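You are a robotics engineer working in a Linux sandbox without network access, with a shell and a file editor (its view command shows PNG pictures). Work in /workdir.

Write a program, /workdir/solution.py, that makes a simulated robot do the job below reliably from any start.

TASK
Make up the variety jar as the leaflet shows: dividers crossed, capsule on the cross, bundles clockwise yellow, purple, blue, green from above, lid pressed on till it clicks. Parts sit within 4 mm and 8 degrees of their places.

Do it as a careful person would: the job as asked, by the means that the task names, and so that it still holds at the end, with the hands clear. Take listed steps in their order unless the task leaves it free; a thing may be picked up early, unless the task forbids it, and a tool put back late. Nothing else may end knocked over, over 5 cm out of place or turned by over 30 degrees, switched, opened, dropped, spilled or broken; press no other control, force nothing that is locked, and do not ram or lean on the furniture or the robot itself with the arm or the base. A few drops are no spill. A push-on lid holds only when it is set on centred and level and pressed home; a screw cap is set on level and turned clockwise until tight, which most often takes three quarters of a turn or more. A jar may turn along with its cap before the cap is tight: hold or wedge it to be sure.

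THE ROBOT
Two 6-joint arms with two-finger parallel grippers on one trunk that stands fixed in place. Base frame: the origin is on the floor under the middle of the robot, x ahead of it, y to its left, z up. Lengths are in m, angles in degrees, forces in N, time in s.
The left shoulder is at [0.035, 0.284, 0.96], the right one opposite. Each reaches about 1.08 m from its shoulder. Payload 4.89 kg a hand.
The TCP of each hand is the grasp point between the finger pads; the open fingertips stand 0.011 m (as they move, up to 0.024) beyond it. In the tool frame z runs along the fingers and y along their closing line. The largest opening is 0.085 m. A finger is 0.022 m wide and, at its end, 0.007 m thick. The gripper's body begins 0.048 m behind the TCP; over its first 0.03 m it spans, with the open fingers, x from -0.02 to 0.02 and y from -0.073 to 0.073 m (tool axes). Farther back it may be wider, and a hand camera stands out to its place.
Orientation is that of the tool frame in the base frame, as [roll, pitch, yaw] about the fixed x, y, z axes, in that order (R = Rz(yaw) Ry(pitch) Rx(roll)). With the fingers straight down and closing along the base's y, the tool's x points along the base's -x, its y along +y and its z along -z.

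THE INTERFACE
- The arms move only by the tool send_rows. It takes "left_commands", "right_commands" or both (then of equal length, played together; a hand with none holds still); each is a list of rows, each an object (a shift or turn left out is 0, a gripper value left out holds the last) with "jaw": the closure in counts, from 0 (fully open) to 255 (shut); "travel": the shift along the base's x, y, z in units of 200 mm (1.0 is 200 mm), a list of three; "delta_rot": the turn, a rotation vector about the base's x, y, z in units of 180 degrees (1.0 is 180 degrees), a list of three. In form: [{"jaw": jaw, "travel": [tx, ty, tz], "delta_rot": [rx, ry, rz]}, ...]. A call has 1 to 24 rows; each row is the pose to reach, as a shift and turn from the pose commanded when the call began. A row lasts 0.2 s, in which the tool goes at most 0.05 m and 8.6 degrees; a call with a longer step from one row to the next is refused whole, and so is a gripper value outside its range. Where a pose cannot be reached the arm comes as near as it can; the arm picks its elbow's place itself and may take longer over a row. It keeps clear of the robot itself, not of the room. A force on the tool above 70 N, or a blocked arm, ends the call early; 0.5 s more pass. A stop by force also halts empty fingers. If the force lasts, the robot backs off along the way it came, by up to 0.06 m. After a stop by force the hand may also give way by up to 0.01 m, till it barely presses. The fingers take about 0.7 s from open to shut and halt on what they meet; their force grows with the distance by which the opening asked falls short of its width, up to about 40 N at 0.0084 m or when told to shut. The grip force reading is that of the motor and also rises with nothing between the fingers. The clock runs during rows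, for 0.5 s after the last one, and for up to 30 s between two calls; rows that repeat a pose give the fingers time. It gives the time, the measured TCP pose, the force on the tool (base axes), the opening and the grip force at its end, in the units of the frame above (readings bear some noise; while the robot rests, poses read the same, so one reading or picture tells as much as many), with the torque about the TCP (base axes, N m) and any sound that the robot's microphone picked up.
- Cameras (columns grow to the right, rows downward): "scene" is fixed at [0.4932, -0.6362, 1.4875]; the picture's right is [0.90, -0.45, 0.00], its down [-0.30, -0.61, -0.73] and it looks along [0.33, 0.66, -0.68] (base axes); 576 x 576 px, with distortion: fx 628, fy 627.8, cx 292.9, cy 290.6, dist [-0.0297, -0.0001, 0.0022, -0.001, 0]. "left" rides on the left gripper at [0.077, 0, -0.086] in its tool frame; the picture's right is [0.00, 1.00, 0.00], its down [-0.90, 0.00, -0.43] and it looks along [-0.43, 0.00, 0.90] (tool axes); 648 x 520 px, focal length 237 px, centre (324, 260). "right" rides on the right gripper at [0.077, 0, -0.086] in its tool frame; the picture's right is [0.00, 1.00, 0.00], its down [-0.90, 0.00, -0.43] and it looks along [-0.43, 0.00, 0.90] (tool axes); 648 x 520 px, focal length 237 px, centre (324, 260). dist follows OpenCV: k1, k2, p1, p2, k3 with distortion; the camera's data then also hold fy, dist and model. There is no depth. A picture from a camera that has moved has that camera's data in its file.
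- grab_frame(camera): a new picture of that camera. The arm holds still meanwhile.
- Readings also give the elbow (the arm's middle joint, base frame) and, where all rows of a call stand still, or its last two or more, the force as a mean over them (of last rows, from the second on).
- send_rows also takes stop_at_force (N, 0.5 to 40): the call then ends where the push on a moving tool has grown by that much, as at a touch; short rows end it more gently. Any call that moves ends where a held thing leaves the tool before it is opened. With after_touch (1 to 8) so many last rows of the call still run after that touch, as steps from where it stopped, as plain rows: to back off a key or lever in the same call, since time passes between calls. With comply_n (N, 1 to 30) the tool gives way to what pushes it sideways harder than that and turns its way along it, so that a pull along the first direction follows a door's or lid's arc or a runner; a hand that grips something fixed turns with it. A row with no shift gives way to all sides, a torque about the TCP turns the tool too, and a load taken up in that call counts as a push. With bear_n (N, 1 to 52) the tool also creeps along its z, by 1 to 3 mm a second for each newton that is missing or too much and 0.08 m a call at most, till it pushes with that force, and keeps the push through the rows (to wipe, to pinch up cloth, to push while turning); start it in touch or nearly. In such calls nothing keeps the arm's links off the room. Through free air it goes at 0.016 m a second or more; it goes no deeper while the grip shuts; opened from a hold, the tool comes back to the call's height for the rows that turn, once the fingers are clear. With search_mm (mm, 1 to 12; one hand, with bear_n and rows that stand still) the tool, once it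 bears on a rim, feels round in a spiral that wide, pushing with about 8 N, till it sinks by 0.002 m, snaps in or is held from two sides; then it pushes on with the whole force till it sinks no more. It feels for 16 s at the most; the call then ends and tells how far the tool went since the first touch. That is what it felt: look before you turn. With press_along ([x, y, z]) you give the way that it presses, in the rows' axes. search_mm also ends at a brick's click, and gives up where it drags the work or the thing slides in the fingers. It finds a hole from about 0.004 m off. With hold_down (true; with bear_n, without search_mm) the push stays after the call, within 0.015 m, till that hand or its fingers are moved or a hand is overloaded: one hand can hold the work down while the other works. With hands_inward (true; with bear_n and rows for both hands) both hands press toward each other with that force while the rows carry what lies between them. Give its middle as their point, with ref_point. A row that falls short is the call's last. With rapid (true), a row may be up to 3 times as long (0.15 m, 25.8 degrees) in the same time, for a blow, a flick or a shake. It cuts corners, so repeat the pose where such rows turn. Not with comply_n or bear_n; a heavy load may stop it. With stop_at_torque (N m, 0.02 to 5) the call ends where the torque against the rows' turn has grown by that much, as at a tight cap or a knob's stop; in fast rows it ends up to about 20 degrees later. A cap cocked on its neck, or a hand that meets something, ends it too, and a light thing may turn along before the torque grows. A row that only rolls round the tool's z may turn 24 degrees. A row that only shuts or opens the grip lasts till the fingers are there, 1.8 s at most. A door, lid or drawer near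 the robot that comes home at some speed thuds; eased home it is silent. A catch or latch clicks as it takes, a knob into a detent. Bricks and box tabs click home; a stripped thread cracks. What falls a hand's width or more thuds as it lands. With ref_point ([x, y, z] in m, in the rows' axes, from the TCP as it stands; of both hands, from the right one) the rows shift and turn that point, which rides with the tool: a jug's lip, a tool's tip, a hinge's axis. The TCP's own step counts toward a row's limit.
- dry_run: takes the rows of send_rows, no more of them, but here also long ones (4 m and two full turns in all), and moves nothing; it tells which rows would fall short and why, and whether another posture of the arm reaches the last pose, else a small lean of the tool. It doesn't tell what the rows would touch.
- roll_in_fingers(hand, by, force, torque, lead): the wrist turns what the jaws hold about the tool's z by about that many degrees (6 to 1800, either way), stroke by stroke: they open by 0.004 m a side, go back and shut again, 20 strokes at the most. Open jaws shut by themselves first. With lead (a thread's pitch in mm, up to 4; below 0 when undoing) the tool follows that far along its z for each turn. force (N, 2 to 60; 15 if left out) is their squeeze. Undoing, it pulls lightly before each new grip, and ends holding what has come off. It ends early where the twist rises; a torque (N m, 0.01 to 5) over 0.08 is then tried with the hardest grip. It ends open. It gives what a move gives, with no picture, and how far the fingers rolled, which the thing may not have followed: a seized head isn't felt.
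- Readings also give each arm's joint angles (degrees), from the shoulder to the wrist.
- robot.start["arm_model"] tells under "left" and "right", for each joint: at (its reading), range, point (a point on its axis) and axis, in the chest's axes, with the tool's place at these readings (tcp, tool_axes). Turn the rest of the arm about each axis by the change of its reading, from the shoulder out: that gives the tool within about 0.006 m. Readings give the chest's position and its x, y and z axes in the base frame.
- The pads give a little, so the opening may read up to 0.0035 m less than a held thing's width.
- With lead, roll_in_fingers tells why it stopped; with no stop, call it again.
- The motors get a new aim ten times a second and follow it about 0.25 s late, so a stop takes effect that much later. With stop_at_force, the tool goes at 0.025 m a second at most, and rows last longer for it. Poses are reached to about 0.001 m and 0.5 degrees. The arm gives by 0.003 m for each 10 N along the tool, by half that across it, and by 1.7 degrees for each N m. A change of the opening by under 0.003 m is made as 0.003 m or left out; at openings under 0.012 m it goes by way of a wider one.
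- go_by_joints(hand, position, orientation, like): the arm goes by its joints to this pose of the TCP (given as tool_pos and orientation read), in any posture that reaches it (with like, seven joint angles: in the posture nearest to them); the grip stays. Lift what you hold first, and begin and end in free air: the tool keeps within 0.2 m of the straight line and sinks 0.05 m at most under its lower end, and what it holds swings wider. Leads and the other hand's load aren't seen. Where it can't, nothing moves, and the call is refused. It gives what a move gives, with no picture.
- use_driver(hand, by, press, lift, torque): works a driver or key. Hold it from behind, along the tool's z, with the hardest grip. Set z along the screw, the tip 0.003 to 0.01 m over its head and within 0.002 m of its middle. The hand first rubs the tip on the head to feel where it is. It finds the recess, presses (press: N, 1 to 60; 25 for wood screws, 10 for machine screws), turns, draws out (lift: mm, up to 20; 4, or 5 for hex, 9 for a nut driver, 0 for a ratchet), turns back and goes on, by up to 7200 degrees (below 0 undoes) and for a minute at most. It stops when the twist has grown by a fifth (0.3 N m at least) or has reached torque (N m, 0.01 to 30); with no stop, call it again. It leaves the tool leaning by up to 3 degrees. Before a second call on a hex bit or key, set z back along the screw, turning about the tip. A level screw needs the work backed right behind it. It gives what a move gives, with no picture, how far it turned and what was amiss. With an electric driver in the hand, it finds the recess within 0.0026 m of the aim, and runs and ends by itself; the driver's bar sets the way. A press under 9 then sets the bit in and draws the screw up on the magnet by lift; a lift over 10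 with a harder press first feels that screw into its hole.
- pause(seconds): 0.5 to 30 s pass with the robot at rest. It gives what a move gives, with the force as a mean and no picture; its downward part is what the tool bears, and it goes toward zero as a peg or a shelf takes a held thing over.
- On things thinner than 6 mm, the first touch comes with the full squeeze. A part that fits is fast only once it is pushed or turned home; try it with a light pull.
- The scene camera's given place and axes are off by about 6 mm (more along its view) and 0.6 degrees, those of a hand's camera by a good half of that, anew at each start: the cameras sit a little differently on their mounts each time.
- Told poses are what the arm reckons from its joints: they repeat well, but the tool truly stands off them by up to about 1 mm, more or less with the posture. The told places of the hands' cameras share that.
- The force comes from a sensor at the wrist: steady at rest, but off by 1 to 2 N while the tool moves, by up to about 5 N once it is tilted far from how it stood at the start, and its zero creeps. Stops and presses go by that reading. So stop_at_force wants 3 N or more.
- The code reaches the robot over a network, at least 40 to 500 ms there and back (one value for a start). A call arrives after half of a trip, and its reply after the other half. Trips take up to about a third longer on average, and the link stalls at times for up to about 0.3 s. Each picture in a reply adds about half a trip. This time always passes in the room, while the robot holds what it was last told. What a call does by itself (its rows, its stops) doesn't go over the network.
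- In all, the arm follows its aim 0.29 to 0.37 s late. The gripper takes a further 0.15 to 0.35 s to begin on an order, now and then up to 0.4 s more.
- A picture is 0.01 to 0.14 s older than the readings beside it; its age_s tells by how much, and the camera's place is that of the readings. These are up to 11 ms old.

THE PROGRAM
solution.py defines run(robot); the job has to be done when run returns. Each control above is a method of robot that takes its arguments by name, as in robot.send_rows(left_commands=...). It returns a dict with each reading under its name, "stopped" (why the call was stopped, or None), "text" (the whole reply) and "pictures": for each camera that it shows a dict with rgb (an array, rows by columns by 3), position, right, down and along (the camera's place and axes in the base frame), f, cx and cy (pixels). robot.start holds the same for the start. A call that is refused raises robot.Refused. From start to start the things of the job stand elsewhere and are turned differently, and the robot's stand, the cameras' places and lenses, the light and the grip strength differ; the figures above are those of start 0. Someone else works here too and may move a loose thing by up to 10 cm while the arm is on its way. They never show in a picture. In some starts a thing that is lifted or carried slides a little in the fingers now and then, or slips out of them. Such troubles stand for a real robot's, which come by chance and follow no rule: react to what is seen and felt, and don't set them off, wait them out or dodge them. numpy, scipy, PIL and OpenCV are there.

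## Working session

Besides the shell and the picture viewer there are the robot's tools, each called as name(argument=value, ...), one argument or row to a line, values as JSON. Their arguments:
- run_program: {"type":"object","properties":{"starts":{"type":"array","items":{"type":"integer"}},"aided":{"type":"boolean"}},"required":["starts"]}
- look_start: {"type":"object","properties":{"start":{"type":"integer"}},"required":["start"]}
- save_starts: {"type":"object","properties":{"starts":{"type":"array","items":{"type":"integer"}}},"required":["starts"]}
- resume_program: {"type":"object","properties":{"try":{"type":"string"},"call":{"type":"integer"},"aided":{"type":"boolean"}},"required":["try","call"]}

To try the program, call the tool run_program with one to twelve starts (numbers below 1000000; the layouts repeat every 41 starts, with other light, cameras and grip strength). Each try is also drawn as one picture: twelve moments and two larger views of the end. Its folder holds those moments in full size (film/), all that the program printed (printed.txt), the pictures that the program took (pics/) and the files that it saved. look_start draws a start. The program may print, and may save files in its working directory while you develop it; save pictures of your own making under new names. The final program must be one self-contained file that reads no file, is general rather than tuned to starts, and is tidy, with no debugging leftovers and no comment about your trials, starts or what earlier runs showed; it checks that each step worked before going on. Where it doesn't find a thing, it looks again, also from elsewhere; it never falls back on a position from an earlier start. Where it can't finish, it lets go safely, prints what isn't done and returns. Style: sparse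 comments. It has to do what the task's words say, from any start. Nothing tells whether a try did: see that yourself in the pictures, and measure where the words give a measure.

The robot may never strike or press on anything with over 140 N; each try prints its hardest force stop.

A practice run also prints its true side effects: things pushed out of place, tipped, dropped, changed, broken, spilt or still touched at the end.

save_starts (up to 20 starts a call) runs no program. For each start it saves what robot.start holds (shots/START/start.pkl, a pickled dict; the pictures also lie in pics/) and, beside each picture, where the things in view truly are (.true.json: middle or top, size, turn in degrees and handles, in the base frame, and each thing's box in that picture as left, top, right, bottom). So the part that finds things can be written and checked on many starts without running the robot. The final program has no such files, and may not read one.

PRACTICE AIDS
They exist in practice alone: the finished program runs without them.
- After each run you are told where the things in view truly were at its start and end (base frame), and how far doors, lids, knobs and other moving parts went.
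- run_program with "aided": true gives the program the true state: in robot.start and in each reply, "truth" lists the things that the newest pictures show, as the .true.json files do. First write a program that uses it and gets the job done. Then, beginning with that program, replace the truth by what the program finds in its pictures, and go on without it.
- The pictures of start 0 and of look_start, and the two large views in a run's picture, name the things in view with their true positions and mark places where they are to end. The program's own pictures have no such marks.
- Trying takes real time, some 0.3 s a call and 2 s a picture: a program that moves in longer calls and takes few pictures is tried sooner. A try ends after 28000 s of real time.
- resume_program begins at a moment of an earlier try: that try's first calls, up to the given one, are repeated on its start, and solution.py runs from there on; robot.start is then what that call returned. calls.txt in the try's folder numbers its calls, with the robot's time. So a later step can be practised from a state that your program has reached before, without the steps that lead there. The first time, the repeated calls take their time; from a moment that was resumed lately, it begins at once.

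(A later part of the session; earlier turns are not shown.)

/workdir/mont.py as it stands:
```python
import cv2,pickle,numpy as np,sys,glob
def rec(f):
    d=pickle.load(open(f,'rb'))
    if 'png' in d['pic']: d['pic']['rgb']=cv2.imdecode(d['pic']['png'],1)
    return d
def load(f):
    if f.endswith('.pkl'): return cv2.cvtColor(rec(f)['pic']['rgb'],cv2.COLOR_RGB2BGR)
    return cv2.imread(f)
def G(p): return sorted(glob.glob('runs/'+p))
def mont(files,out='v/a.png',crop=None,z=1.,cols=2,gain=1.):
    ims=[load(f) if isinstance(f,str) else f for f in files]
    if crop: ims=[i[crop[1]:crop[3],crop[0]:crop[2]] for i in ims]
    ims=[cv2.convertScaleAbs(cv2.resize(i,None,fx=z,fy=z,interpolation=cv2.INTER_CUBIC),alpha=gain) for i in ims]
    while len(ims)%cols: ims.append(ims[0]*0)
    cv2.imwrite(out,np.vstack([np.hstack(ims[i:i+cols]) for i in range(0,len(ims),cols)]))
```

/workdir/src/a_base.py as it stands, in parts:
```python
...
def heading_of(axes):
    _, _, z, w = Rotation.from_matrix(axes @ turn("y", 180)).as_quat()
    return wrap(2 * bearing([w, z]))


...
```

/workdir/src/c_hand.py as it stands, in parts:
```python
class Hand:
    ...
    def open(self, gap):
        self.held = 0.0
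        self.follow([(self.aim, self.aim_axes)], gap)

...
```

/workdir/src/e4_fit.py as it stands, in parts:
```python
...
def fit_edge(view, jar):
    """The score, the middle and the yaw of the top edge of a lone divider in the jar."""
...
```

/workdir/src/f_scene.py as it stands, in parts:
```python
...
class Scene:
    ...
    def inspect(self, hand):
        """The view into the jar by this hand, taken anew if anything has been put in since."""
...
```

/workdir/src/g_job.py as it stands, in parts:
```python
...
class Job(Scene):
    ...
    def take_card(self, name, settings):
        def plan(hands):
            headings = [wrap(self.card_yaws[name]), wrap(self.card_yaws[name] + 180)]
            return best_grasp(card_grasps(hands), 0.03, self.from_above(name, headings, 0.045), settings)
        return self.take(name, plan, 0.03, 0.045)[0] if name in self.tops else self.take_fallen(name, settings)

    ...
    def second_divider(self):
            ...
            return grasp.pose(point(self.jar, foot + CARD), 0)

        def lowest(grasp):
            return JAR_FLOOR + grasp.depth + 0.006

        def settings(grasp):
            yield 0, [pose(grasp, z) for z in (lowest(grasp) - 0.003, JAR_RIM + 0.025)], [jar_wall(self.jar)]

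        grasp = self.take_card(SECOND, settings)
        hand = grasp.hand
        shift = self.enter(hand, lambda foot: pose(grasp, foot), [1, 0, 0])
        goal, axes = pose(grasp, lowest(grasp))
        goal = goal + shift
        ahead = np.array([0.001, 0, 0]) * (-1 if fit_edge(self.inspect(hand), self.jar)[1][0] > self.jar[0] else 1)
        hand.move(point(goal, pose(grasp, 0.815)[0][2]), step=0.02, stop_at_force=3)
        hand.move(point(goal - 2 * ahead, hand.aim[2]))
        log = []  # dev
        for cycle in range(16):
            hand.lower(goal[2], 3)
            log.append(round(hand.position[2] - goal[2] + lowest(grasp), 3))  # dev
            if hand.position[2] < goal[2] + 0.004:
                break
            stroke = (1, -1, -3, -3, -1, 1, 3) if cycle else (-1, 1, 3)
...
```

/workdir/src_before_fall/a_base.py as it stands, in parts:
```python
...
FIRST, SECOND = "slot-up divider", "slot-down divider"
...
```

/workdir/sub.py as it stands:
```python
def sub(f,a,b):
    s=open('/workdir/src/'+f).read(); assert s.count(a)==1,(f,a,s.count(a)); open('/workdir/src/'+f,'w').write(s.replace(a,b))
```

```bash
cd /workdir && cat src/e1_view.py src/e2_see.py src/e3_find.py src/e4_fit.py
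```

```text
# Hue, its tolerance and the range of saturation, in log colour ratios about the paper's white.
TINTS = {"yellow": (-80, 13, 0.5, 9), "green": (-135, 30, 0.28, 9), "blue": (149, 30, 0.3, 9),
         "purple": (58, 28, 0.25, 9), "orange": (-47, 12, 0.65, 9), "pink": (-2, 22, 0.15, 0.6),
         "lid": (-22, 14, 0.42, 9), "wood": (-58, 12, 0.27, 0.7),
         "warm": (-42, 22, 0.3, 9), "white": (0, 360, -1, 0.085)}
WHITE_FROM_TABLE = np.array([-0.08, 0.13])


def ramp(value, width):
    return np.clip(0.5 + value / width, 0, 1)


def lift(xy, z):
    return np.concatenate([xy, np.broadcast_to(z, xy.shape[:-1])[..., None]], -1)


def grid(xs, ys, step):
    return np.stack(np.meshgrid(np.arange(*xs, step), np.arange(*ys, step), indexing="ij"), -1)


def circle(count):
    return unit(np.arange(count) * 360 / count).T


def rings(*profile, count=8):
    return np.vstack([lift(radius * circle(count if radius else 1), z) for radius, z in profile])


class View:
    """A picture from a hand's camera, with that hand's corrections applied."""

    def __init__(self, picture, hand):
        self.hand, self.gap = hand, hand.gap
        self.tool, self.tool_axes = hand.position, hand.axes
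        self.rgb = picture["rgb"].astype(np.float32)
        self.told_eye = np.array(picture["position"], float)
        self.told_axes = np.array([picture["right"], picture["down"], picture["along"]], float).T
        self.matrix = np.array([[picture["f"], 0, picture["cx"] - 0.5],
                                [0, picture.get("fy", picture["f"]), picture["cy"] - 0.5], [0, 0, 1]])
        if picture.get("dist") is not None:
            self.rgb = cv2.undistort(self.rgb, self.matrix, np.array(picture["dist"], float))
        self.masks = {}
        self.set_mount(hand.mount)

    def set_mount(self, mount):
        self.eye = self.told_eye + self.told_axes @ mount[:3]
        self.axes = self.told_axes @ Rotation.from_rotvec(mount[3:]).as_matrix()

    def pixels(self, points):
        local = (np.asarray(points) - self.eye) @ self.axes
        return (local @ self.matrix.T)[..., :2] / np.maximum(local[..., 2:], 1e-3)

    def ground(self, pixels, z):
        flat = (pixels - self.matrix[:2, 2]) / self.matrix.diagonal()[:2]
        rays = lift(flat, 1.0) @ self.axes.T
        return (self.eye + rays * (z - self.eye[2]) / np.minimum(rays[..., 2:], -1e-3))[..., :2]

    def sample(self, image, points):
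        pixels = self.pixels(points)
        return map_coordinates(image, [pixels[..., 1], pixels[..., 0]], order=1, cval=np.nan)

    def table_colour(self):
        cells = lift(grid((0.64, 0.95), (-0.5, 0.5), 0.01), TABLE)
        return np.array([np.nanmedian(self.sample(self.rgb[..., k] + self.blind, cells)) for k in range(3)])

    @cached_property
    def blind(self):
        """NaN where the hand's own fingers hide the scene, 0 elsewhere."""
        hidden = np.zeros(self.rgb.shape[:2], np.uint8)
        for part in finger_corners(self.gap):
            hull = cv2.convexHull(self.pixels(self.tool + part @ self.tool_axes.T).round().astype(np.int32))
            cv2.fillConvexPoly(hidden, hull, 1)
        hidden[410:] = 1
        return np.where(cv2.dilate(hidden, np.ones((9, 9))), np.nan, 0).astype(np.float32)

    @cached_property
    def tone(self):
        """Hue, saturation and brightness against the table's."""
        rgb = (cv2.GaussianBlur(self.rgb, (0, 0), 0.7) + 2) / (self.hand.table_colour + 2)
        a, b = (np.log(rgb[..., k] / rgb[..., 1]) - w for k, w in zip((0, 2), WHITE_FROM_TABLE))
        return bearing([a, b]), np.hypot(a, b), rgb.max(2)

    def mask(self, tint):
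        if tint not in self.masks:
            (hue, saturation, light), (middle, spread, low, high) = self.tone, TINTS[tint]
            self.masks[tint] = (ramp(spread - abs(wrap(hue - middle)), 8) * ramp(saturation - low, 0.3 * abs(low))
                                * ramp(high - saturation, 0.4 * high)
                                * ramp(light - (0.75 if tint == "white" else 0.2), 0.1) + self.blind)
        return self.masks[tint]


RIM_RADIUS = (JAR_INNER + JAR_OUTER) / 2


def rim_ridge(view, centres, rays, radii):
    """How much brighter it is than beside them at these radii round these centres, at the rim's height."""
    width = 0.0013 + 1.3 * (view.eye[2] - JAR_RIM) / view.matrix[0, 0]
    blue = np.log(view.rgb[..., 2] + 8) + view.blind
    inner, middle, outer = (view.sample(blue, lift(centres + rays * (radii + d), JAR_RIM)) for d in (-width, 0, width))
    return np.nan_to_num(middle - (inner + outer) / 2 - abs(inner - outer) / 4)


def trace_rim(view, guess):
    """The pixels along the jar's rim; None if it does not show."""
    rays = circle(72)
    centres = guess + grid((-0.014, 0.014), (-0.014, 0.014), 0.0007).reshape(-1, 1, 2)
    centre = centres[rim_ridge(view, centres, rays, RIM_RADIUS).clip(0, 0.15).sum(1).argmax()]
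    radii = RIM_RADIUS + np.linspace(-0.003, 0.003, 61)[:, None, None]
    ridge = rim_ridge(view, centre, rays, radii)
    best = ridge.argmax(0)
    clear = (ridge.max(0) > 0.08) & (best > 0) & (best < 60)
    if clear.sum() < 30:
        return None
    return view.pixels(lift(centre + rays * radii[best, 0], JAR_RIM))[clear]


def rim_misses(view, pixels, centre):
    return np.hypot(*(view.ground(pixels, JAR_RIM) - centre).T) - RIM_RADIUS


def fit_rim(view, guess):
    pixels = trace_rim(view, guess)
    if pixels is None:
        return None
    start = np.median(view.ground(pixels, JAR_RIM), 0)
    fit = least_squares(lambda c: rim_misses(view, pixels, c) / 0.0003, start, loss="soft_l1", x_scale=0.001)
    return fit.x if (abs(fit.fun) < 2.5).sum() > 30 else None


def calibrate(views, guess):
    """How the camera truly sits on its mount, and the jar's middle, from views of the rim."""
    state, spread = np.r_[np.zeros(6), guess], np.array([0.003] * 3 + [0.006] * 3)

    def misses(x):
        for view in views:
            view.set_mount(x[:6])
        return np.concatenate([rim_misses(view, pixels, x[6:]) / 0.0003 for view, pixels in traces]
                              + [3 * x[:6] / spread])

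    for _ in range(2):
        traces = [(view, pixels) for view in views if (pixels := trace_rim(view, state[6:])) is not None]
        if len(traces) < 3:
            return None
        state = least_squares(misses, state, loss="soft_l1", x_scale=0.001).x
    return state[:6], state[6:]


# What each thing looks like standing at the origin: a tint, whether it shows, and the points where.
LOOKS = {
    "jar": [("warm", True, rings((0, JAR_FLOOR), (0.03, JAR_FLOOR))),
            ("white", True, rings((0.066, HOLDER_TOP), count=12)),
            ("white", False, rings((0.09, TABLE)))],
    "lid": [("lid", True, rings((0.028, 0.746), (0.044, 0.746))),
            ("wood", True, rings((0.006, TABLE + LID_HEIGHT), count=4)),
            ("white", False, rings((0.066, TABLE)))],
    "capsule": [("white", True, rings((0.002, TABLE + CAPSULE_HEIGHT), count=3)),
                ("warm", True, rings((0.0085, TABLE + CAPSULE_HEIGHT - 0.002))),
                ("orange", True, rings((0.008, 0.758), (0.005, 0.752), count=4)),
                ("warm", False, rings((0.022, 0.75)))],
    "stand": [("warm", True, rings((0.012, STAND_TOP), (0.045, STAND_TOP))),
              ("pink", True, rings((0.03, 0.79), (0.04, 0.81), (0.035, 0.83), count=12))],
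    **{colour: [(colour, True, rings((0.007, 0.755), (0.007, 0.775), (0.007, 0.795), count=3)),
                (colour, True, rings((0.008, 0.825), (0.008, 0.84), count=4)),
                (colour, False, rings((0.032, 0.84)))] for colour in QUARTERS}}


def likeness(view, name, cells):
    """How much the picture looks as if the thing stood on each cell; NaN where it cannot tell."""
    score = 1.0
    for tint, shows, points in LOOKS[name]:
        values = view.sample(view.mask(tint), lift(cells, 0.0)[:, None] + points)
        known = np.isfinite(values).mean(1)
        share = np.nan_to_num(values).mean(1) / np.where(known > (0.5 if shows else 0), known, np.nan)
        score = score * (share if shows else 1 - share)
    return score


def around(middle, reach, step):
    return middle + grid((-reach, reach), (-reach, reach), step).reshape(-1, 2)


def vote(views, name, cells):
    """The cell that suits the two best views best, and its score."""
    scores = np.sort([np.nan_to_num(likeness(view, name, cells)) for view in views], 0)[-2:].mean(0)
    return cells[scores.argmax()], scores.max()


def find_leaflet(views):
    """The ends of the leaflet's lower edge; None if it does not show."""
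    step, half = 0.004, 0.145
    cells = grid((0.8, 1.25), (-0.55, 0.55), step)
    samples = np.array([view.sample(view.mask("white"), lift(cells, TABLE)) for view in views])
    white = np.nan_to_num(samples).sum(0) / np.isfinite(samples).sum(0).clip(1)
    offsets, best = grid((-40, 41), (-40, 41), 1) * step, (0.4, None)
    for yaw in range(-45, 46, 2):
        behind, along = offsets @ unit(yaw), abs(offsets @ unit(yaw + 90))
        kernel = np.sign(behind) * (abs(behind) < 0.016) * (along < half)
        score = cv2.filter2D(white, -1, kernel / (kernel > 0).sum(), borderType=cv2.BORDER_REPLICATE)
        if score.max() > best[0]:
            middle = cells.reshape(-1, 2)[score.argmax()]
            best = score.max(), (middle - half * unit(yaw + 90), middle + half * unit(yaw + 90))
    return best[1]


BUNDLE_OUTLINE = rings((0.018, -0.096), (0.018, -0.025), (0.0135, -0.007), count=24)
LID_OUTLINE = rings((0.051, -LID_HEIGHT), (LID_RADIUS, 0.012 - LID_HEIGHT), count=60)
FAN = circle(72)
CARD_OUTLINE = np.insert(0.069 * circle(180), 1, 0, axis=1).clip(-CARD / 2, CARD / 2)


def patch_reach(view, tint, points, margin):
    """How far the tint reaches in each direction of the picture, within a margin round the points."""
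    zoom, pixels = 3, view.pixels(points)
    low = np.clip(pixels.min(0) - margin - 2, 0, None).astype(int)
    high = np.clip(pixels.max(0) + margin + 3, 0, None).astype(int)
    window = np.nan_to_num(view.mask(tint)[low[1]:high[1], low[0]:high[0]])
    if min(window.shape) < 3:
        return None
    window = cv2.resize(window, None, fx=zoom, fy=zoom) > 0.5
    gate = np.zeros(window.shape, np.uint8)
    hull = cv2.convexHull(((pixels - low + 0.5) * zoom).astype(np.int32))
    cv2.fillConvexPoly(gate, hull, 1)
    cv2.polylines(gate, [hull], True, 1, int(2 * margin * zoom))
    count, labels, stats, _ = cv2.connectedComponentsWithStats(gate * window)
    areas = stats[1:, cv2.CC_STAT_AREA]
    if count < 2 or areas.max() < 8 * zoom ** 2:
        return None
    kept = np.r_[False, areas > 4 * zoom ** 2][labels].astype(np.uint8)
    edge = (cv2.convexHull(cv2.findNonZero(kept))[:, 0] + 0.5) / zoom - 0.5 + low
    return (edge @ FAN.T).max(0)


def fit_outline(views, tint, shape, start, spread, margins):
    """Fits the outline of the convex `shape(x)` to the tint's patch; gives x and the mean miss in pixels."""
    start, x = np.array(start, float), np.full(len(start) + 1, 0.05)

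    def misses(x):
        points = shape(start + x[:-1] * spread)
        return np.concatenate([((view.pixels(points) @ FAN.T).max(0) + x[-1] - reach)[shown] / 0.6
                               for view, reach, shown in patches] + [2 * x])

    for margin in margins:
        points, patches = shape(start + x[:-1] * spread), []
        for view in views:
            reach, pixels = patch_reach(view, tint, points, margin), view.pixels(points)
            if reach is None:
                continue
            beyond = pixels[(pixels @ FAN.T).argmax(0)] + 2 * FAN
            shown = np.isfinite(map_coordinates(view.blind, beyond.T[::-1], order=1, cval=np.nan))
            shown &= reach < (pixels @ FAN.T).max(0) + margin - 0.7
            if shown.sum() >= 18:
                patches.append((view, reach, shown))
        if not patches:
            return start, np.inf
        limit = np.r_[np.full(len(start), 4), 1]
        fit = least_squares(misses, x, bounds=(-limit, limit), loss="soft_l1")
        x = fit.x
    return start + x[:-1] * spread, 0.6 * abs(fit.fun[:-len(x)]).mean()


def fit_upright(view, tint, outline, top, rise=0.0002):
    """Where the top of an upright round part is, and the miss; its height may be off by `rise`."""
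    return fit_outline([view], tint, lambda x: x + outline, top, np.array([0.01, 0.01, rise]), (10, 4, 2.5))


def card_axes(x):
    """Across, through and up a standing card with the yaw x[3] and the lean x[4]."""
    return turn("z", x[3]) @ turn("x", x[4])


def card_points(top, axes, across, down):
    return top + np.outer(across, axes[:, 0]) - np.outer(down, axes[:, 2])


def fit_card(views, card):
    def shape(x):
        face = card_points(x[:3], card_axes(x), np.array([-1, 1, -1, 1]) * CARD / 2, [0, 0] + 2 * [CARD_TOP - STAND_TOP + 0.002])
        return np.vstack([face + side * point(0.001 * unit(x[3] + 90), 0) for side in (-1, 1)])
    return fit_outline(views, "pink", shape, card, np.array([0.01, 0.01, 0.0002, 10, 1.5]), (14, 6, 3))


def ridge(distance):
    return (1 - distance ** 2) * np.exp(-distance ** 2 / 2)


def match(view, image, middle, reach, size, step, patterns):
    """Slides patterns over the picture, laid flat at the height of `middle`; gives the best score, place and label.

    `patterns(offsets, blur)` yields labels and kernels.
    """
    inner, outer = round(size / step), round((size + reach) / step)
    cells = middle[:2] + grid((-outer, outer + 1), (-outer, outer + 1), 1) * step
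    flat = view.sample(image, lift(cells, middle[2]))
    nearest = distance_transform_edt(np.isnan(flat), return_distances=False, return_indices=True)
    filling = gaussian_filter(np.nan_to_num(flat[tuple(nearest)]), 0.003 / step)
    flat = np.where(np.isnan(flat), filling, flat).astype(np.float32)
    blur, best = 0.7 * (view.eye[2] - middle[2]) / view.matrix[0, 0], (-1.0, None, None)
    for label, kernel in patterns(grid((-inner, inner + 1), (-inner, inner + 1), 1) * step, blur):
        kernel = kernel - abs(kernel) * kernel.sum() / abs(kernel).sum()
        score = cv2.matchTemplate(flat, (2 * kernel / abs(kernel).sum()).astype(np.float32), cv2.TM_CCORR)
        if score.max() > best[0]:
            best = score.max(), cells[inner:-inner, inner:-inner].reshape(-1, 2)[score.argmax()], label
    return best


def fit_crimps(view, top, reach):
    """The score and the middle of the pentagon that a bundle's five crimped ends form."""
    def pentagons(offsets, blur):
        for phase in range(0, 72, 6):
            along = (offsets @ turn("z", phase)[:2, :2] @ circle(5).T).max(-1)
            yield phase, ridge((along - 0.012) / (blur + 0.0005)) * (np.linalg.norm(offsets, axis=-1) < 1.13 * along)
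    return match(view, np.log(view.rgb.min(2) + 12), top, reach, 0.02, 0.0003, pentagons)[:2]


def fit_disc(view, top, reach):
    """The score and the middle of the white disc on the capsule."""
    def disc(offsets, blur):
        distance = (np.linalg.norm(offsets, axis=-1) - 0.0066) / (blur + 0.0003)
        yield None, distance * np.exp(-distance ** 2 / 2)
    red, blue = view.rgb[..., 0], view.rgb[..., 2]
    return match(view, (red - blue) / (red + blue + 20), top, reach, 0.01, 0.0001, disc)[:2]


def fit_cross(view, jar):
    """The score, the middle and the yaw of the crossed dividers' top edges."""
    def crosses(offsets, blur):
        for yaw in np.arange(-14, 14.1, 1.0):
            distances = abs(offsets @ turn("z", yaw)[:2, :2])
            yield yaw, ridge(distances.min(-1) / (blur + 0.0005)) * (abs(distances.max(-1) - 0.03) < 0.017)
    return match(view, np.log(view.rgb[..., ::2].sum(2) + 20), point(jar, CROSS_TOP), 0.007, 0.05, 0.0003, crosses)


def fit_edge(view, jar):
    """The score, the middle and the yaw of the top edge of a lone divider in the jar."""
    def edges(offsets, blur):
        for yaw in range(0, 180, 2):
            along, across = abs(offsets @ turn("z", yaw)[:2, :2]).transpose(2, 0, 1)
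            ends = (along < 0.003) | (along > 0.051)
            yield yaw, ridge(across / (blur + 0.0005)) * np.where(ends, -1, 1) * (along < 0.055)
    return match(view, np.log(view.rgb[..., ::2].sum(2) + 20), point(jar, 0.849), 0.03, 0.055, 0.0005, edges)


def patches(view, mask, z):
    """The middle, the yaw and the sides of each large patch of the mask, laid flat at the height."""
    _, labels, stats, _ = cv2.connectedComponentsWithStats(mask.astype(np.uint8))
    for label in 1 + np.flatnonzero(stats[1:, cv2.CC_STAT_AREA] > 120):
        cells = view.ground(np.argwhere(labels == label)[:, ::-1], z)
        middle, sides, yaw = cv2.minAreaRect(cells.astype(np.float32) * 1000)
        yield np.array(middle) / 1000, yaw + 90 * (sides[1] > sides[0]), np.sort(sides) / 1000


def share(view, tint, points):
    return np.nan_to_num(view.sample(view.mask(tint), points)).mean()


def slot_contrast(view, top, axes, low, high):
    """How much the card's middle differs from its face, between these distances from its top edge."""
    across, down = np.meshgrid(np.linspace(-0.009, 0.009, 19), np.linspace(low, high, 6))
    spots = card_points(top, axes, across.ravel(), down.ravel()).reshape(6, 19, 3)
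    profile = np.array([view.sample(np.log(view.rgb[..., k] + 8), spots).mean(0) for k in range(3)]).T
    return np.linalg.norm(profile[7:12] - np.r_[profile[:3], profile[-3:]].mean(0), axis=1).max()


def standing_cards(view):
    """The dividers that stand in the wooden stand and show a face, by name."""
    cards = {}
    for middle, yaw, sides in patches(view, view.mask("pink") > 0.5, 0.83):
        if not 0.075 < sides[1] < 0.15:
            continue
        card, miss = fit_card([view], np.r_[middle, CARD_TOP, yaw, 0])
        pose = card[:3], card_axes(card)
        face = card_points(*pose, *grid((-0.045, 0.046), (0.005, 0.07), 0.01).reshape(-1, 2).T)
        beside = [lift(card[:2] + grid((-0.04, 0.041), (y, y + 0.003), 0.004) @ turn("z", -card[3])[:2, :2], STAND_TOP)
                  for y in (-0.012, 0.012)]
        if (miss < 2 and share(view, "pink", face) > 0.8 and max(share(view, "warm", p) for p in beside) > 0.7
                and 0.025 < abs((view.eye - card[:3])[:2] @ unit(card[3] + 90)) < 0.17):
            slot_up = slot_contrast(view, *pose, 0, 0.02) > 0.65 * slot_contrast(view, *pose, 0.055, 0.072)
            cards[FIRST if slot_up else SECOND] = card
    return cards


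def fallen_card(view):
    """The middle and the axes, slot up, of a divider that lies on its face; None if none shows."""
    def axes(x, spin=0):
        return turn("x", x[3]) @ turn("y", x[4]) @ turn("z", x[5] + spin) @ turn("x", 90)

    def outline(x, scale=1.0):
        return x[:3] + scale * CARD_OUTLINE @ axes(x).T

    faces = cv2.morphologyEx((view.mask("pink") > 0.5).astype(np.uint8), cv2.MORPH_CLOSE, np.ones((5, 5)))
    faces = cv2.morphologyEx(faces, cv2.MORPH_OPEN, cv2.getStructuringElement(cv2.MORPH_ELLIPSE, (35, 35)))
    best, best_score = None, 0.65
    for (middle, yaw, sides), tilt in itertools.product(patches(view, faces, TABLE), 20 * circle(5)):
        start = view.eye + (point(middle, TABLE) - view.eye) * min(1, CARD / sides[1])
        x, miss = fit_outline([view], "pink", outline, np.r_[start, tilt, yaw], np.repeat([0.02, 20], 3), (12, 6, 3))
        score = share(view, "pink", outline(x, 0.95)) - share(view, "pink", outline(x, 1.05)) - miss / 10
        if score > best_score and axes(x)[2, 1] > 0.45 and outline(x)[:, 2].min() > TABLE - 0.012:
            best, best_score = x, score
    if best is None:
        return None
    return best[:3], max((axes(best, spin) for spin in range(0, 360, 90)),
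                         key=lambda a: slot_contrast(view, best[:3] + CARD / 2 * a[:, 2], a, 0.005, 0.045))


def slit_yaw(view, top):
    """The yaw of the slits in the capsule's foot."""
    foot = top - CAPSULE_HEIGHT * UP
    facing, angles = bearing(view.eye - foot), np.arange(-64, 65.0)
    wall = np.array([lift(CAPSULE_RADIUS * unit(facing + angles).T, z) for z in (0.003, 0.0045, 0.006)])
    red = np.nan_to_num(view.sample(view.rgb[..., 0] - view.rgb[..., 1], foot + wall)).mean(0)
    gaps = 1 - red / maximum_filter1d(red, 41).clip(1)
    yaws = np.arange(-45, 45, 0.5)
    weights = np.exp(-(wrap(angles - yaws[:, None], 90) / 8) ** 2) * np.cos(np.radians(angles))
    return facing + yaws[(weights @ gaps / weights.sum(1)).argmax()]
```

```bash
cd /workdir && cat src/f_scene.py; cat build.sh xb.sh cn.sh; ls runs | tail -12; cat runs/081_start63/printed.txt | tail -40
```

```text
HEADINGS = range(-90, 91, 30)
TABLE_CELLS = grid((0.58, 1.1), (-0.68, 0.68), 0.004).reshape(-1, 2)
TOPS = {"jar": JAR_RIM, "stand": STAND_TOP, "capsule": TABLE + CAPSULE_HEIGHT, "lid": TABLE + LID_HEIGHT,
        **dict.fromkeys(QUARTERS, BUNDLE_TOP)}
LEAST_LIKENESS = {"jar": 0.35, "stand": 0.06, "capsule": 0.03, "lid": 0.3, **dict.fromkeys(QUARTERS, 0.1)}


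def measure(view, name, top):
    """The top of a round part that stands near `top`; None if it does not show there."""
    if name == "lid":
        top, miss = fit_upright(view, "warm", LID_OUTLINE, top)
        return top if miss < 1.2 else None
    score, middle = fit_disc(view, top, 0.01) if name == "capsule" else fit_crimps(view, top, 0.026)
    return point(middle, top[2]) if score > (0.09 if name == "capsule" else 0.2) else None


class Scene:
    """What is known of the table, and the looks that keep it up to date."""

    def __init__(self, robot):
        self.robot = robot
        self.hands = [Hand(robot, "left"), Hand(robot, "right")]
        self.out = list(self.hands)
        self.tops, self.card_yaws, self.placed, self.fallen = {}, {}, [], []
        self.jar = self.holder = self.leaflet = self.stand = self.inside = None
        self.surveys = 0

    @property
    def edge(self):
        return self.jar[0] - JAR_SETBACK

    def use(self, hand):
        """Clears the table for this hand."""
        for other in self.out:
            if other is not hand:
                other.park()
        self.out = [hand] if hand else []

    def snap(self, hand, tag=""):
        reply = self.robot.grab_frame(camera=hand.side)
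        SAVE(hand, reply, tag)  # dev
        return View(reply["pictures"][hand.side], hand)

    def obstacles(self, but=None):
        solids = [lambda p: np.maximum(p[:, 2] - TABLE + 0.008, self.edge - p[:, 0]),
                  cylinder(self.jar, JAR_OUTER, JAR_RIM), cylinder(self.holder, HOLDER_RADIUS, HOLDER_TOP)]
        if self.leaflet:
            solids.append(board(*self.leaflet))
        if self.stand:
            solids.append(block(*self.stand, np.array([0.06, 0.05]), STAND_TOP))
        for name, top in self.tops.items():
            if name in self.card_yaws and name != but:
                solids.append(block(top[:2], self.card_yaws[name], np.array([CARD / 2, 0.002]), top[2]))
            elif name not in (but, "stand"):
                radius = {"lid": LID_RADIUS, "capsule": CAPSULE_RADIUS}.get(name, BUNDLE_RADIUS)
                solids.append(cylinder(top[:2], radius, top[2]))
        return solids

    def room(self, spots, but=None):
        """How far the table is free round each spot, up to a hand's width."""
        return np.min([solid(lift(spots[:, :2], TABLE)) for solid in self.obstacles(but)[1:]], 0).clip(None, 0.09)

    def look(self, hand, eye, headings=HEADINGS, leans=(0, 7, 14), tag=""):
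        """Takes a picture with the camera as near to `eye` as the arm allows."""
        poses, solids = [], self.obstacles()
        for heading, lean in itertools.product(headings, leans):
            axes = attitude(heading, lean)
            wanted = eye - axes @ CAMERA
            position = hand.within_reach(wanted, axes)
            cost = np.linalg.norm(position - wanted) + abs(heading) / 5000 + lean / 2000
            unfit = hand.spare(position, axes) < 0 or hand.clearance(position, axes, gripper_points(FULL_GAP), solids) < 0.015
            poses.append((cost + unfit, position, axes))
        if min(p[0] for p in poses) >= 1: NOTE("UNFIT", tag, eye)  # dev
        self.use(hand)
        hand.travel(*min(poses, key=lambda pose: pose[0])[1:], level=0.94, gap=FULL_GAP)
        return self.snap(hand, tag)

    def off_jar(self, cells):
        return cells if self.jar is None else cells[np.hypot(*(cells - self.jar).T) > JAR_OUTER]

    def survey(self):
        """Looks over the whole table, each time from other places, and notes what stands where."""
        places = [((0.79, 0.42), (0.77, 0.11)), ((0.7, 0.3), (0.74, -0.03)),
                  ((0.8, 0.53), (0.81, 0.23))][self.surveys % 3]
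        self.surveys += 1
        views = []
        for hand in sorted(self.hands, key=lambda hand: hand not in self.out):
            self.use(hand)
            for x, y in places:
                hand.travel(np.array([x, -y * hand.inward, 1.11]), attitude(0, 6), gap=FULL_GAP)
                views.append(self.snap(hand, "survey"))
            if hand.table_colour is None:
                hand.table_colour = np.mean([view.table_colour() for view in views[-2:]], 0)
        self.leaflet = find_leaflet(views) or self.leaflet
        for name in LOOKS:
            if name not in self.placed and {"jar": self.jar, "stand": self.stand}.get(name) is None:
                middle, score = vote(views, name, self.off_jar(TABLE_CELLS))
                self.tops.pop(name, None)
                if score > LEAST_LIKENESS[name]:
                    self.tops[name] = point(middle, TOPS[name])
        if "jar" in self.tops:
            self.jar = self.holder = self.tops.pop("jar")[:2]
        return views

    def calibrate(self):
        """Finds the jar and, from its rim, how each camera sits on its hand."""
        pending = list(self.hands)
        for _ in range(3):
            self.survey()
            for hand in pending[::-1] if self.jar is not None else ():
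                views = [self.look(hand, point(self.jar - back * unit(heading), height), [heading], tag="cal")
                         for heading, back, height in ((0, 0.02, 1.14), (0, 0.09, 1.04), (80, 0.02, 1.04),
                                                       (0, 0.02, 1.04), (-80, 0.02, 1.04))]
                found = calibrate(views, vote(views[:1], "jar", around(self.jar, 0.03, 0.003))[0])
                if found:
                    hand.mount, self.jar = found
                    self.holder = self.jar
                    pending.remove(hand)
            if not pending:
                return
            self.jar = None
        raise Trouble("the jar was not found")

    def inspect(self, hand):
        """The view into the jar by this hand, taken anew if anything has been put in since."""
        if self.inside is None or self.inside.hand is not hand:
            for headings in (HEADINGS, (-75, 75)):
                view = self.look(hand, point(self.jar, 1.04), headings, [0], tag="inside")
                middle = fit_rim(view, self.jar)
                if middle is not None:
                    self.jar, self.inside = middle, view
                    return view
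            raise Trouble("the jar's rim does not show")
        return self.inside

    def cross(self, hand):
        """The middle and the yaw of the crossed dividers; None if they are not crossed."""
        score, middle, yaw = fit_cross(self.inspect(hand), self.jar)
        return (middle, yaw) if score > 0.22 else None

    def nearer(self, place):
        return self.hands[int(place[1] < 0)]

    def locate_card(self, name, hand=None):
        for back in (0.06, 0.11, -0.06):
            middle = self.tops.get(name, self.tops.get("stand"))
            if middle is None:
                break
            heading = wrap(self.card_yaws.get(name, 90) + 90, 180)
            eye = point(middle[:2] - back * unit(heading), 1.03)
            view = self.look(hand or self.nearer(middle), eye, [heading], tag="stand")
            cards = {key: card for key, card in standing_cards(view).items()
                     if key not in self.placed and np.linalg.norm(card[:2] - self.jar) > HOLDER_RADIUS}
            for key, card in cards.items():
                self.tops[key], self.card_yaws[key] = card[:3], card[3]
            if len(cards) == 2:
                self.stand = (cards[FIRST][:2] + cards[SECOND][:2]) / 2, cards[FIRST][3]
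                self.tops["stand"] = point(self.stand[0], STAND_TOP)
            if name in cards and np.linalg.norm(self.tops[name][:2] - middle[:2]) < 0.07:
                return True
        return False

    def sight_fallen(self):
        """The middle and the axes of a divider that has fallen on its way to the jar."""
        way = self.tops.get("stand", self.jar)[:2] - self.jar
        spots = [self.jar + part * way - [back, 0] for back in (0.02, 0.11, -0.06) for part in (0.6, 0, 1.2)]
        for spot in self.fallen + spots:
            for _ in range(2):
                card = fallen_card(self.look(self.nearer(spot), point(spot - [0.04, 0], 1.08), tag="fallen"))
                if card is None:
                    break
                self.fallen = [card[0][:2]]
                if np.linalg.norm(card[0][:2] - spot) < 0.06:
                    return card
                spot = card[0][:2]
        raise Trouble("it was not found")

    def relocate(self, name, view):
        """Measures a round part anew, near where it stood; False if it is not to be seen."""
        top = self.tops.pop(name)
        middle, score = vote([view], name, self.off_jar(around(top[:2], 0.13, 0.004)))
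        found = measure(view, name, point(middle, top[2])) if score > LEAST_LIKENESS[name] else None
        if found is not None:
            self.tops[name] = found
        return found is not None

    def locate(self, name, hand):
        """Measures the part from close by."""
        if name in CARDS:
            if self.locate_card(name, hand):
                return
        else:
            for _ in range(3):
                top = self.tops[name]
                aside = unit(bearing(top[:2] - self.jar) + 90)
                aside *= 0.07 * np.sign(aside @ (hand.base - top)[:2]) * (name == "capsule")
                eye = point(top[:2] + aside, 1.025)
                if not self.relocate(name, self.look(hand, eye, tag="top_" + name)):
                    break
                if np.linalg.norm(self.tops[name] - top) < 0.02:
                    return
        self.forget(name)
        raise Trouble("it is not where it was")

    def forget(self, name):
        self.tops.pop(name, None)
        self.card_yaws.pop(name, None)

    def unmoved(self, name, view):
        """Whether the part still stands where it was measured."""
        top = self.tops[name]
        if name in self.card_yaws:
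            edge = top + lift(grid((-0.045, 0.046), (-0.003, 0.0031), 0.001) @ turn("z", -self.card_yaws[name])[:2, :2], 0.0)
            pink = view.sample(view.mask("pink"), edge)
            return np.nan_to_num(pink).max(1)[np.isfinite(pink).all(1)].mean() > 0.6
        if name in QUARTERS:
            seen, miss = fit_upright(view, name, BUNDLE_OUTLINE, top)
            return miss < 14 and np.linalg.norm(seen - top) < 0.012
        seen = measure(view, name, top)
        if seen is not None:
            self.tops[name] = seen
        return seen is not None and np.linalg.norm(seen - top) < 0.003


#!/bin/bash
cd /workdir/src && cat a_base.py b_shape.py c_hand.py d_plan.py e1_view.py e2_see.py e3_find.py e4_fit.py f_scene.py g_job.py z_dev.py > ../solution.py && python3 -m py_compile ../solution.py && wc -l ../solution.py
#!/bin/bash
cd /workdir && ./build.sh >/dev/null && cat src/x_exp.py - >> solution.py
#!/bin/bash
# call number of the n-th saved picture
grep grab_frame runs/$1/calls.txt | sed -n "$2p"
080_start65
080_start66
080_start67
080_start68
081_start102
081_start103
081_start62
081_start63
081_start64
081_start68
081_start69
081_start70
PLACED slot-up divider
DROP 0.66; slot-down divider: it slipped out of the fingers
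826 101 762 b-100 t21; nudge 175; 818 97 764 b-96 t21; nudge 180; 811 97 761 b-94 t21; nudge -179; 748 104 742 b-94 t2; 684 118 740 b-143 t2; 685 120 742 b-169 t0; 652 120 741 b-177 t0; scoop right 90 5 0 0.015; slot-down divider: a move was refused: row 1 steps farther than a row can; nothing moved
slot-down divider: it was not found
slot-down divider: it was not found
FAILED too many attempts
```

```bash
cd /workdir && tail -30 runs/081_start63/calls.txt | head -5; grep -n "" runs/081_start63/calls.txt | sed -n 1,3p; ls runs/081_start63 runs/081_start63/*.pkl | head -80; cat src/x_drop.py src/x_fall2.py src/x_fall.py; cat tl.py
```

```text
226 552.5 s send_rows
227 556.6 s send_rows
228 556.6 s grab_frame
229 559.3 s send_rows
230 559.4 s grab_frame
1:1 2.1 s send_rows
2:2 5.0 s send_rows
3:3 5.2 s grab_frame
runs/081_start63/001_left_survey.pkl
runs/081_start63/002_left_survey.pkl
runs/081_start63/003_right_survey.pkl
runs/081_start63/004_right_survey.pkl
runs/081_start63/005_right_cal.pkl
runs/081_start63/006_right_cal.pkl
runs/081_start63/007_right_cal.pkl
runs/081_start63/008_right_cal.pkl
runs/081_start63/009_right_cal.pkl
runs/081_start63/010_left_cal.pkl
runs/081_start63/011_left_cal.pkl
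runs/081_start63/012_left_cal.pkl
runs/081_start63/013_left_cal.pkl
runs/081_start63/014_left_cal.pkl
runs/081_start63/015_left_stand.pkl
runs/081_start63/016_left_stand.pkl
runs/081_start63/017_left_inside.pkl
runs/081_start63/018_left_stand.pkl
runs/081_start63/019_left_pre_slot-up.pkl
runs/081_start63/020_left_pre_slot-up.pkl
runs/081_start63/021_left_grip_slot-up.pkl
runs/081_start63/022_left_over.pkl
runs/081_start63/023_left_inside.pkl
runs/081_start63/024_left_stand.pkl
runs/081_start63/025_left_pre_slot-down.pkl
runs/081_start63/026_left_pre_slot-down.pkl
runs/081_start63/027_left_grip_slot-down.pkl
runs/081_start63/028_left_inside.pkl
runs/081_start63/029_left_stand.pkl
runs/081_start63/030_left_stand.pkl
runs/081_start63/031_left_stand.pkl
runs/081_start63/032_left_survey.pkl
runs/081_start63/033_left_survey.pkl
runs/081_start63/034_right_survey.pkl
runs/081_start63/035_right_survey.pkl
runs/081_start63/036_left_fallen.pkl
runs/081_start63/037_left_fallen.pkl
runs/081_start63/038_left_fallen.pkl
runs/081_start63/039_left_fallen.pkl
runs/081_start63/040_left_fallen.pkl
runs/081_start63/041_left_fallen.pkl
runs/081_start63/042_left_fallen.pkl
runs/081_start63/043_left_fallen.pkl
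runs/081_start63/044_left_fallen.pkl
runs/081_start63/045_right_scoop.pkl
runs/081_start63/046_right_over.pkl
runs/081_start63/047_right_inside.pkl
runs/081_start63/048_right_inside.pkl
runs/081_start63/049_left_stand.pkl
runs/081_start63/050_left_stand.pkl
runs/081_start63/051_left_stand.pkl
runs/081_start63/052_left_survey.pkl
runs/081_start63/053_left_survey.pkl
runs/081_start63/054_right_survey.pkl
runs/081_start63/055_right_survey.pkl
runs/081_start63/056_left_fallen.pkl
runs/081_start63/057_left_fallen.pkl
runs/081_start63/058_right_fallen.pkl
runs/081_start63/059_left_fallen.pkl
runs/081_start63/060_left_fallen.pkl
runs/081_start63/061_right_fallen.pkl
runs/081_start63/062_left_fallen.pkl
runs/081_start63/063_left_fallen.pkl
runs/081_start63/064_right_fallen.pkl
runs/081_start63/065_left_fallen.pkl
runs/081_start63/066_left_inside.pkl
runs/081_start63/067_left_stand.pkl
runs/081_start63/068_left_stand.pkl
runs/081_start63/069_left_stand.pkl
runs/081_start63/070_left_survey.pkl
runs/081_start63/071_left_survey.pkl
runs/081_start63/072_right_survey.pkl
runs/081_start63/073_right_survey.pkl
runs/081_start63/074_left_fallen.pkl
runs/081_start63/075_left_fallen.pkl
runs/081_start63/076_right_fallen.pkl
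runs/081_start63/077_left_fallen.pkl
runs/081_start63/078_left_fallen.pkl
runs/081_start63/079_right_fallen.pkl
runs/081_start63/080_left_fallen.pkl

# Practice only: lets a part go on its way, as a slip would.
def arm_drop(job, victim, lo=0.0, hi=1.0):
    seed = int(job.robot.start["pictures"]["scene"]["rgb"].astype(np.int64).sum() % 100000)
    rng = np.random.default_rng(seed)
    frac, state = rng.uniform(lo, hi), {"done": False, "name": None}
    send, take = Hand.send, job.take
    def take2(name, *a, **k):
        r = take(name, *a, **k); state["name"] = name; state["from"] = r[0].hand.position[:2].copy(); return r
    job.take = take2
    def send2(hand, poses, gap=None, **options):
        if hand.held and not state["done"] and state["name"] == victim:
            total = np.linalg.norm(job.jar - state["from"])
            for k, (p, r) in enumerate(poses):
                if np.linalg.norm(p[:2] - state["from"]) > min(frac * total, total - 0.012) or k == len(poses) - 1 and np.linalg.norm(p[:2] - job.jar) < 0.03:
                    state["done"] = True
                    jaw = int(255 * (1 - (hand.gap + 0.006) / FULL_GAP))
                    rows = [{"travel": ((p - hand.aim) / 0.2).tolist(), "delta_rot": (Rotation.from_matrix(r @ hand.aim_axes.T).as_rotvec() / np.pi).tolist(),
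                             **({"jaw": jaw} if i >= k - 1 else {})} for i, (p, r) in enumerate(poses[:k + 2])]
                    job.robot.send_rows(**{hand.side + "_commands": rows})
                    reply = job.robot.send_rows(**{hand.side + "_commands": [{"jaw": jaw}] * 3})
                    reply = job.robot.send_rows(**{hand.side + "_commands": [{"jaw": 255}]})
                    hand.read(reply); hand.aim, hand.aim_axes, hand.held = hand.position, hand.axes, 0.0
                    print("DROP %.2f" % frac, end="; ")
                    raise Trouble("it slipped out of the fingers")
        return send(hand, poses, gap, **options)
    Hand.send = send2
    return state

def steps_of(job):
    return {FIRST: job.first_divider, SECOND: job.second_divider, "capsule": job.capsule,
            **{colour: partial(job.bundle, colour) for colour in QUARTERS}, "lid": job.lid}

def show(job, key):
    T = {}
    for cam in ("left", "right", "scene"):
        for t in job.robot.grab_frame(camera=cam)["truth"]:
            if key in t["name"]: T[tuple(t["centre"])] = t
    print([(np.round(np.array(t["centre"]) * 1000).astype(int).tolist(), t["tilt"], t["yaw"]) for t in T.values()])
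def drop_run(robot, victim, upto):
    job = Job(robot)
    job.calibrate()
    arm_drop(job, victim)
    try:
        for name, step in list(steps_of(job).items())[:upto]:
            job.place(name, step)
            print("PLACED", name)
    except Trouble as t:
        print("FAILED", t)
def fall_run(robot, d, name=FIRST):
    job = revive(robot, d, [] if name == FIRST else [FIRST])
    job.survey()
    job.place(name, steps_of(job)[name])
    print("PLACED")
    show(job, "slotted")
from dev import *
def tl(d,keys=('slotted','variety','capsule'),lo=0,hi=999):
    last={}
    for f in G(d+'/*.pkl')[lo:hi]:
        r=pickle.load(open(f,'rb')); out=[]
        for t in r['truth']:
            if any(k in t['name'] for k in keys):
                s='%s%s y%.0f t%d'%(t['name'][:4]+('U' if t['tilt']<90 else 'D'),np.round(np.array(t['centre'])*1000).astype(int),t['yaw'],t['tilt'])
                if s not in last: out.append(s); last[s]=1
        if out: print(f.split('/')[-1][:-4],*out,sep=' | ')
if __name__=='__main__': tl(sys.argv[1],tuple(sys.argv[2].split(',')) if len(sys.argv)>2 else ('slotted','variety','capsule'))
```

```bash
cd /workdir && a=$(./cn.sh 081_start63 46 | cut -d' ' -f1); b=$(./cn.sh 081_start63 48 | cut -d' ' -f1); sed -n "$((a-6)),$((b+1))p" runs/081_start63/calls.txt; python3 - <<'E'
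from dev import *
for f in G('runs/081_start63/04[5-8]*.pkl'):
    r=pickle.load(open(f,'rb')); print(f, r['p'], heading_of(r['R']), r['R'][:,2], r['gap'])
    for t in r['truth']:
        if 'slotted' in t['name'] or 'jar' in t['name']: print('   ',t['name'],t['centre'],t['yaw'],t['tilt'])
E
```

```text
144 353.4 s send_rows
145 355.7 s send_rows
146 355.8 s grab_frame
147 357.5 s send_rows
148 362.2 s send_rows
149 363.0 s send_rows
150 363.1 s grab_frame
151 364.0 s send_rows
152 366.2 s send_rows
153 368.7 s send_rows
154 368.8 s grab_frame
155 374.9 s send_rows
156 375.8 s send_rows
157 377.8 s send_rows
158 380.9 s send_rows
159 389.0 s send_rows
160 390.9 s send_rows
161 392.0 s send_rows
162 394.6 s send_rows
163 397.3 s send_rows
164 397.4 s grab_frame
165 403.1 s send_rows
```

```bash
cd /workdir && cat dev.py | head -40; python3 - <<'E'
from dev import *
for f in G('081_start63/04[5-8]*.pkl'):
    r=pickle.load(open(f,'rb')); print(f, r['p'], heading_of(r['R']), r['R'][:,2], r['gap'])
    for t in r['truth']:
        if 'slotted' in t['name'] or 'jar' in t['name']: print('   ',t['name'],t['centre'],t['yaw'],t['tilt'])
E
```

```text
import json,pickle,glob,sys,os,types,warnings
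warnings.simplefilter('ignore')
from mont import *
for f in ['a_base','b_shape','c_hand','d_plan','e1_view']+[x for x in ['e2_see','e3_find','e4_fit'] if os.path.exists('src/'+x+'.py')]:
    exec(open('src/'+f+'.py').read())
def shot(s,c):
    st=pickle.load(open(f'shots/{s}/start.pkl','rb'))
    return st['pictures'][c], json.load(open(f'shots/{s}/pics/000_{c}.true.json'))['things']
class Run:
    def __init__(s,d):
        s.d=d; s.hands={k:types.SimpleNamespace(side=k,mount=np.zeros(6),table_colour=None) for k in ('left','right')}
        for k,h in s.hands.items():
            v=s.views(k+'_survey')
            if v: h.table_colour=np.median([x.table_colour() for x in v],0)
    def views(s,tag):
        out=[]
        for f in G(f'{s.d}/*{tag}*.pkl'):
            r=rec(f); h=s.hands[r['side']]; h.gap,h.position,h.axes=r['gap'],r['p'],r['R']
            v=View(r['pic'],h); v.truth=r['truth']; v.f=f; out.append(v)
        return out
    def truth(s,name,tag='survey'):
        out=[]
        for f in G(f'{s.d}/*{tag}*.pkl'):
            for t in rec(f)['truth'] or []:
                if name in t['name'] and not any(np.linalg.norm(np.subtract(t['centre'],o['centre']))<0.004 for o in out): out.append(t)
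        return out
D20=[f'020_start{k}' for k in (1,4,5,6,8,10,12,13)]
PAL=dict(yellow=(0,255,255),green=(0,255,0),blue=(255,100,0),purple=(255,0,160),orange=(0,128,255),pink=(200,150,255),lid=(0,0,200),wood=(90,130,130),white=(255,255,255))
def classes(v):
    out=np.zeros(v.rgb.shape,np.float32); best=np.zeros(v.rgb.shape[:2])
    for k,c in PAL.items():
        m=np.nan_to_num(v.mask(k)); w=m>best
        out[w]=(m[...,None]*np.array(c))[w]; best=np.maximum(best,m)
    out[np.isnan(v.blind)]=v.rgb[np.isnan(v.blind)][:,::-1]*.7+(40,0,0)
    return out.astype(np.uint8)
def bgr(v): return np.ascontiguousarray(v.rgb[...,::-1]).astype(np.uint8)
def crun(d):
    r=Run(d); jar=np.array(r.truth('variety','cal')[0]['centre'][:2]); r.jar={}
    f=f'v/cal_{d}.pkl'
    if not os.path.exists(f):
runs/081_start63/045_right_scoop.pkl [0.62 0.12 0.81] -89.01091056087371 [ 0.76 -0.04 -0.64] 0.0405
    slotted divider [0.821, -0.021, 0.799] -90.0 13
    slotted divider [0.662, 0.12, 0.764] 93.0 117
    variety jar [0.825, -0.021, 0.817] -90.0 0
runs/081_start63/046_right_over.pkl [ 0.82 -0.02  1.02] 0.09999999999999432 [ 0.09  0.   -1.  ] 0.0019
    slotted divider [0.821, -0.021, 0.799] -90.0 13
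    slotted divider [0.825, -0.02, 0.963] 180.0 180
    variety jar [0.825, -0.021, 0.817] -90.0 0
runs/081_start63/047_right_inside.pkl [ 0.86 -0.09  0.95] -60.30000000000001 [ 0.  0. -1.] 0.0848
    slotted divider [0.822, -0.021, 0.799] -90.0 13
    slotted divider [0.828, -0.028, 0.898] 174.0 178
    variety jar [0.826, -0.021, 0.817] -90.0 0
runs/081_start63/048_right_inside.pkl [ 0.86 -0.09  0.95] -60.10017453314673 [ 0. -0. -1.] 0.0848
    slotted divider [0.824, -0.021, 0.799] -90.0 16
    slotted divider [0.828, -0.026, 0.897] 173.0 177
    variety jar [0.826, -0.021, 0.817] -90.0 0
```

```bash
cd /workdir && python3 - <<'E'
from sub import sub
sub('g_job.py','''        grasp = self.take_card(SECOND, settings)
        hand = grasp.hand
''','''        leans_away = fit_edge(self.inspect(self.out[0]), self.jar)[1][0] > self.jar[0]
        ahead = np.array([-0.001 if leans_away else 0.001, 0, 0])
        grasp = self.take_card(SECOND, settings)
        hand = grasp.hand
''')
sub('g_job.py','''        ahead = np.array([0.001, 0, 0]) * (-1 if fit_edge(self.inspect(hand), self.jar)[1][0] > self.jar[0] else 1)
''','')
E
./build.sh; cat fin.py
```

```text
1506 ../solution.py
from dev import *
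def final(d):
    last={}
    for f in G(d+'/*.pkl'):
        r=pickle.load(open(f,'rb')); T=r['truth'] or []
        for t in T:
            if 'variety' in t['name']: last['jar']=t
        if 'jar' not in last: continue
        j=np.array(last['jar']['centre'])
        for t in T:
            e=np.array(t['centre'])-j
            if np.hypot(*e[:2])<0.05 and t['centre'][2]<0.81 and 'small bundle' in t['name']: last[tuple(np.sign(e[:2]).astype(int))]=(t,e)
            if np.hypot(*e[:2])<0.05 and t['centre'][2]<0.83 and 'slotted' in t['name']: last['U' if t['tilt']<90 else 'D']=(t,e)
    return last
if __name__=='__main__':
  for d in sorted(glob.glob('runs/'+sys.argv[1])):
    L=final(d[5:]); out=[]
    for q in QUARTERS.values():
        if q in L:
            t,e=L[q]; err=(e[:2]-0.022*np.array(q))*np.array(q)*1000; out.append('(%2.0f %2.0f)%s t%d'%(*err,'*' if np.hypot(*err)>2.9 else ' ',t['tilt']))
    if 'D' in L: print(d[5:], 'cross %2.0f %2.0f y%2.0f'%(*(L['D'][1][:2]*1000),wrap(L['D'][0]['yaw'],90)),*out)
```

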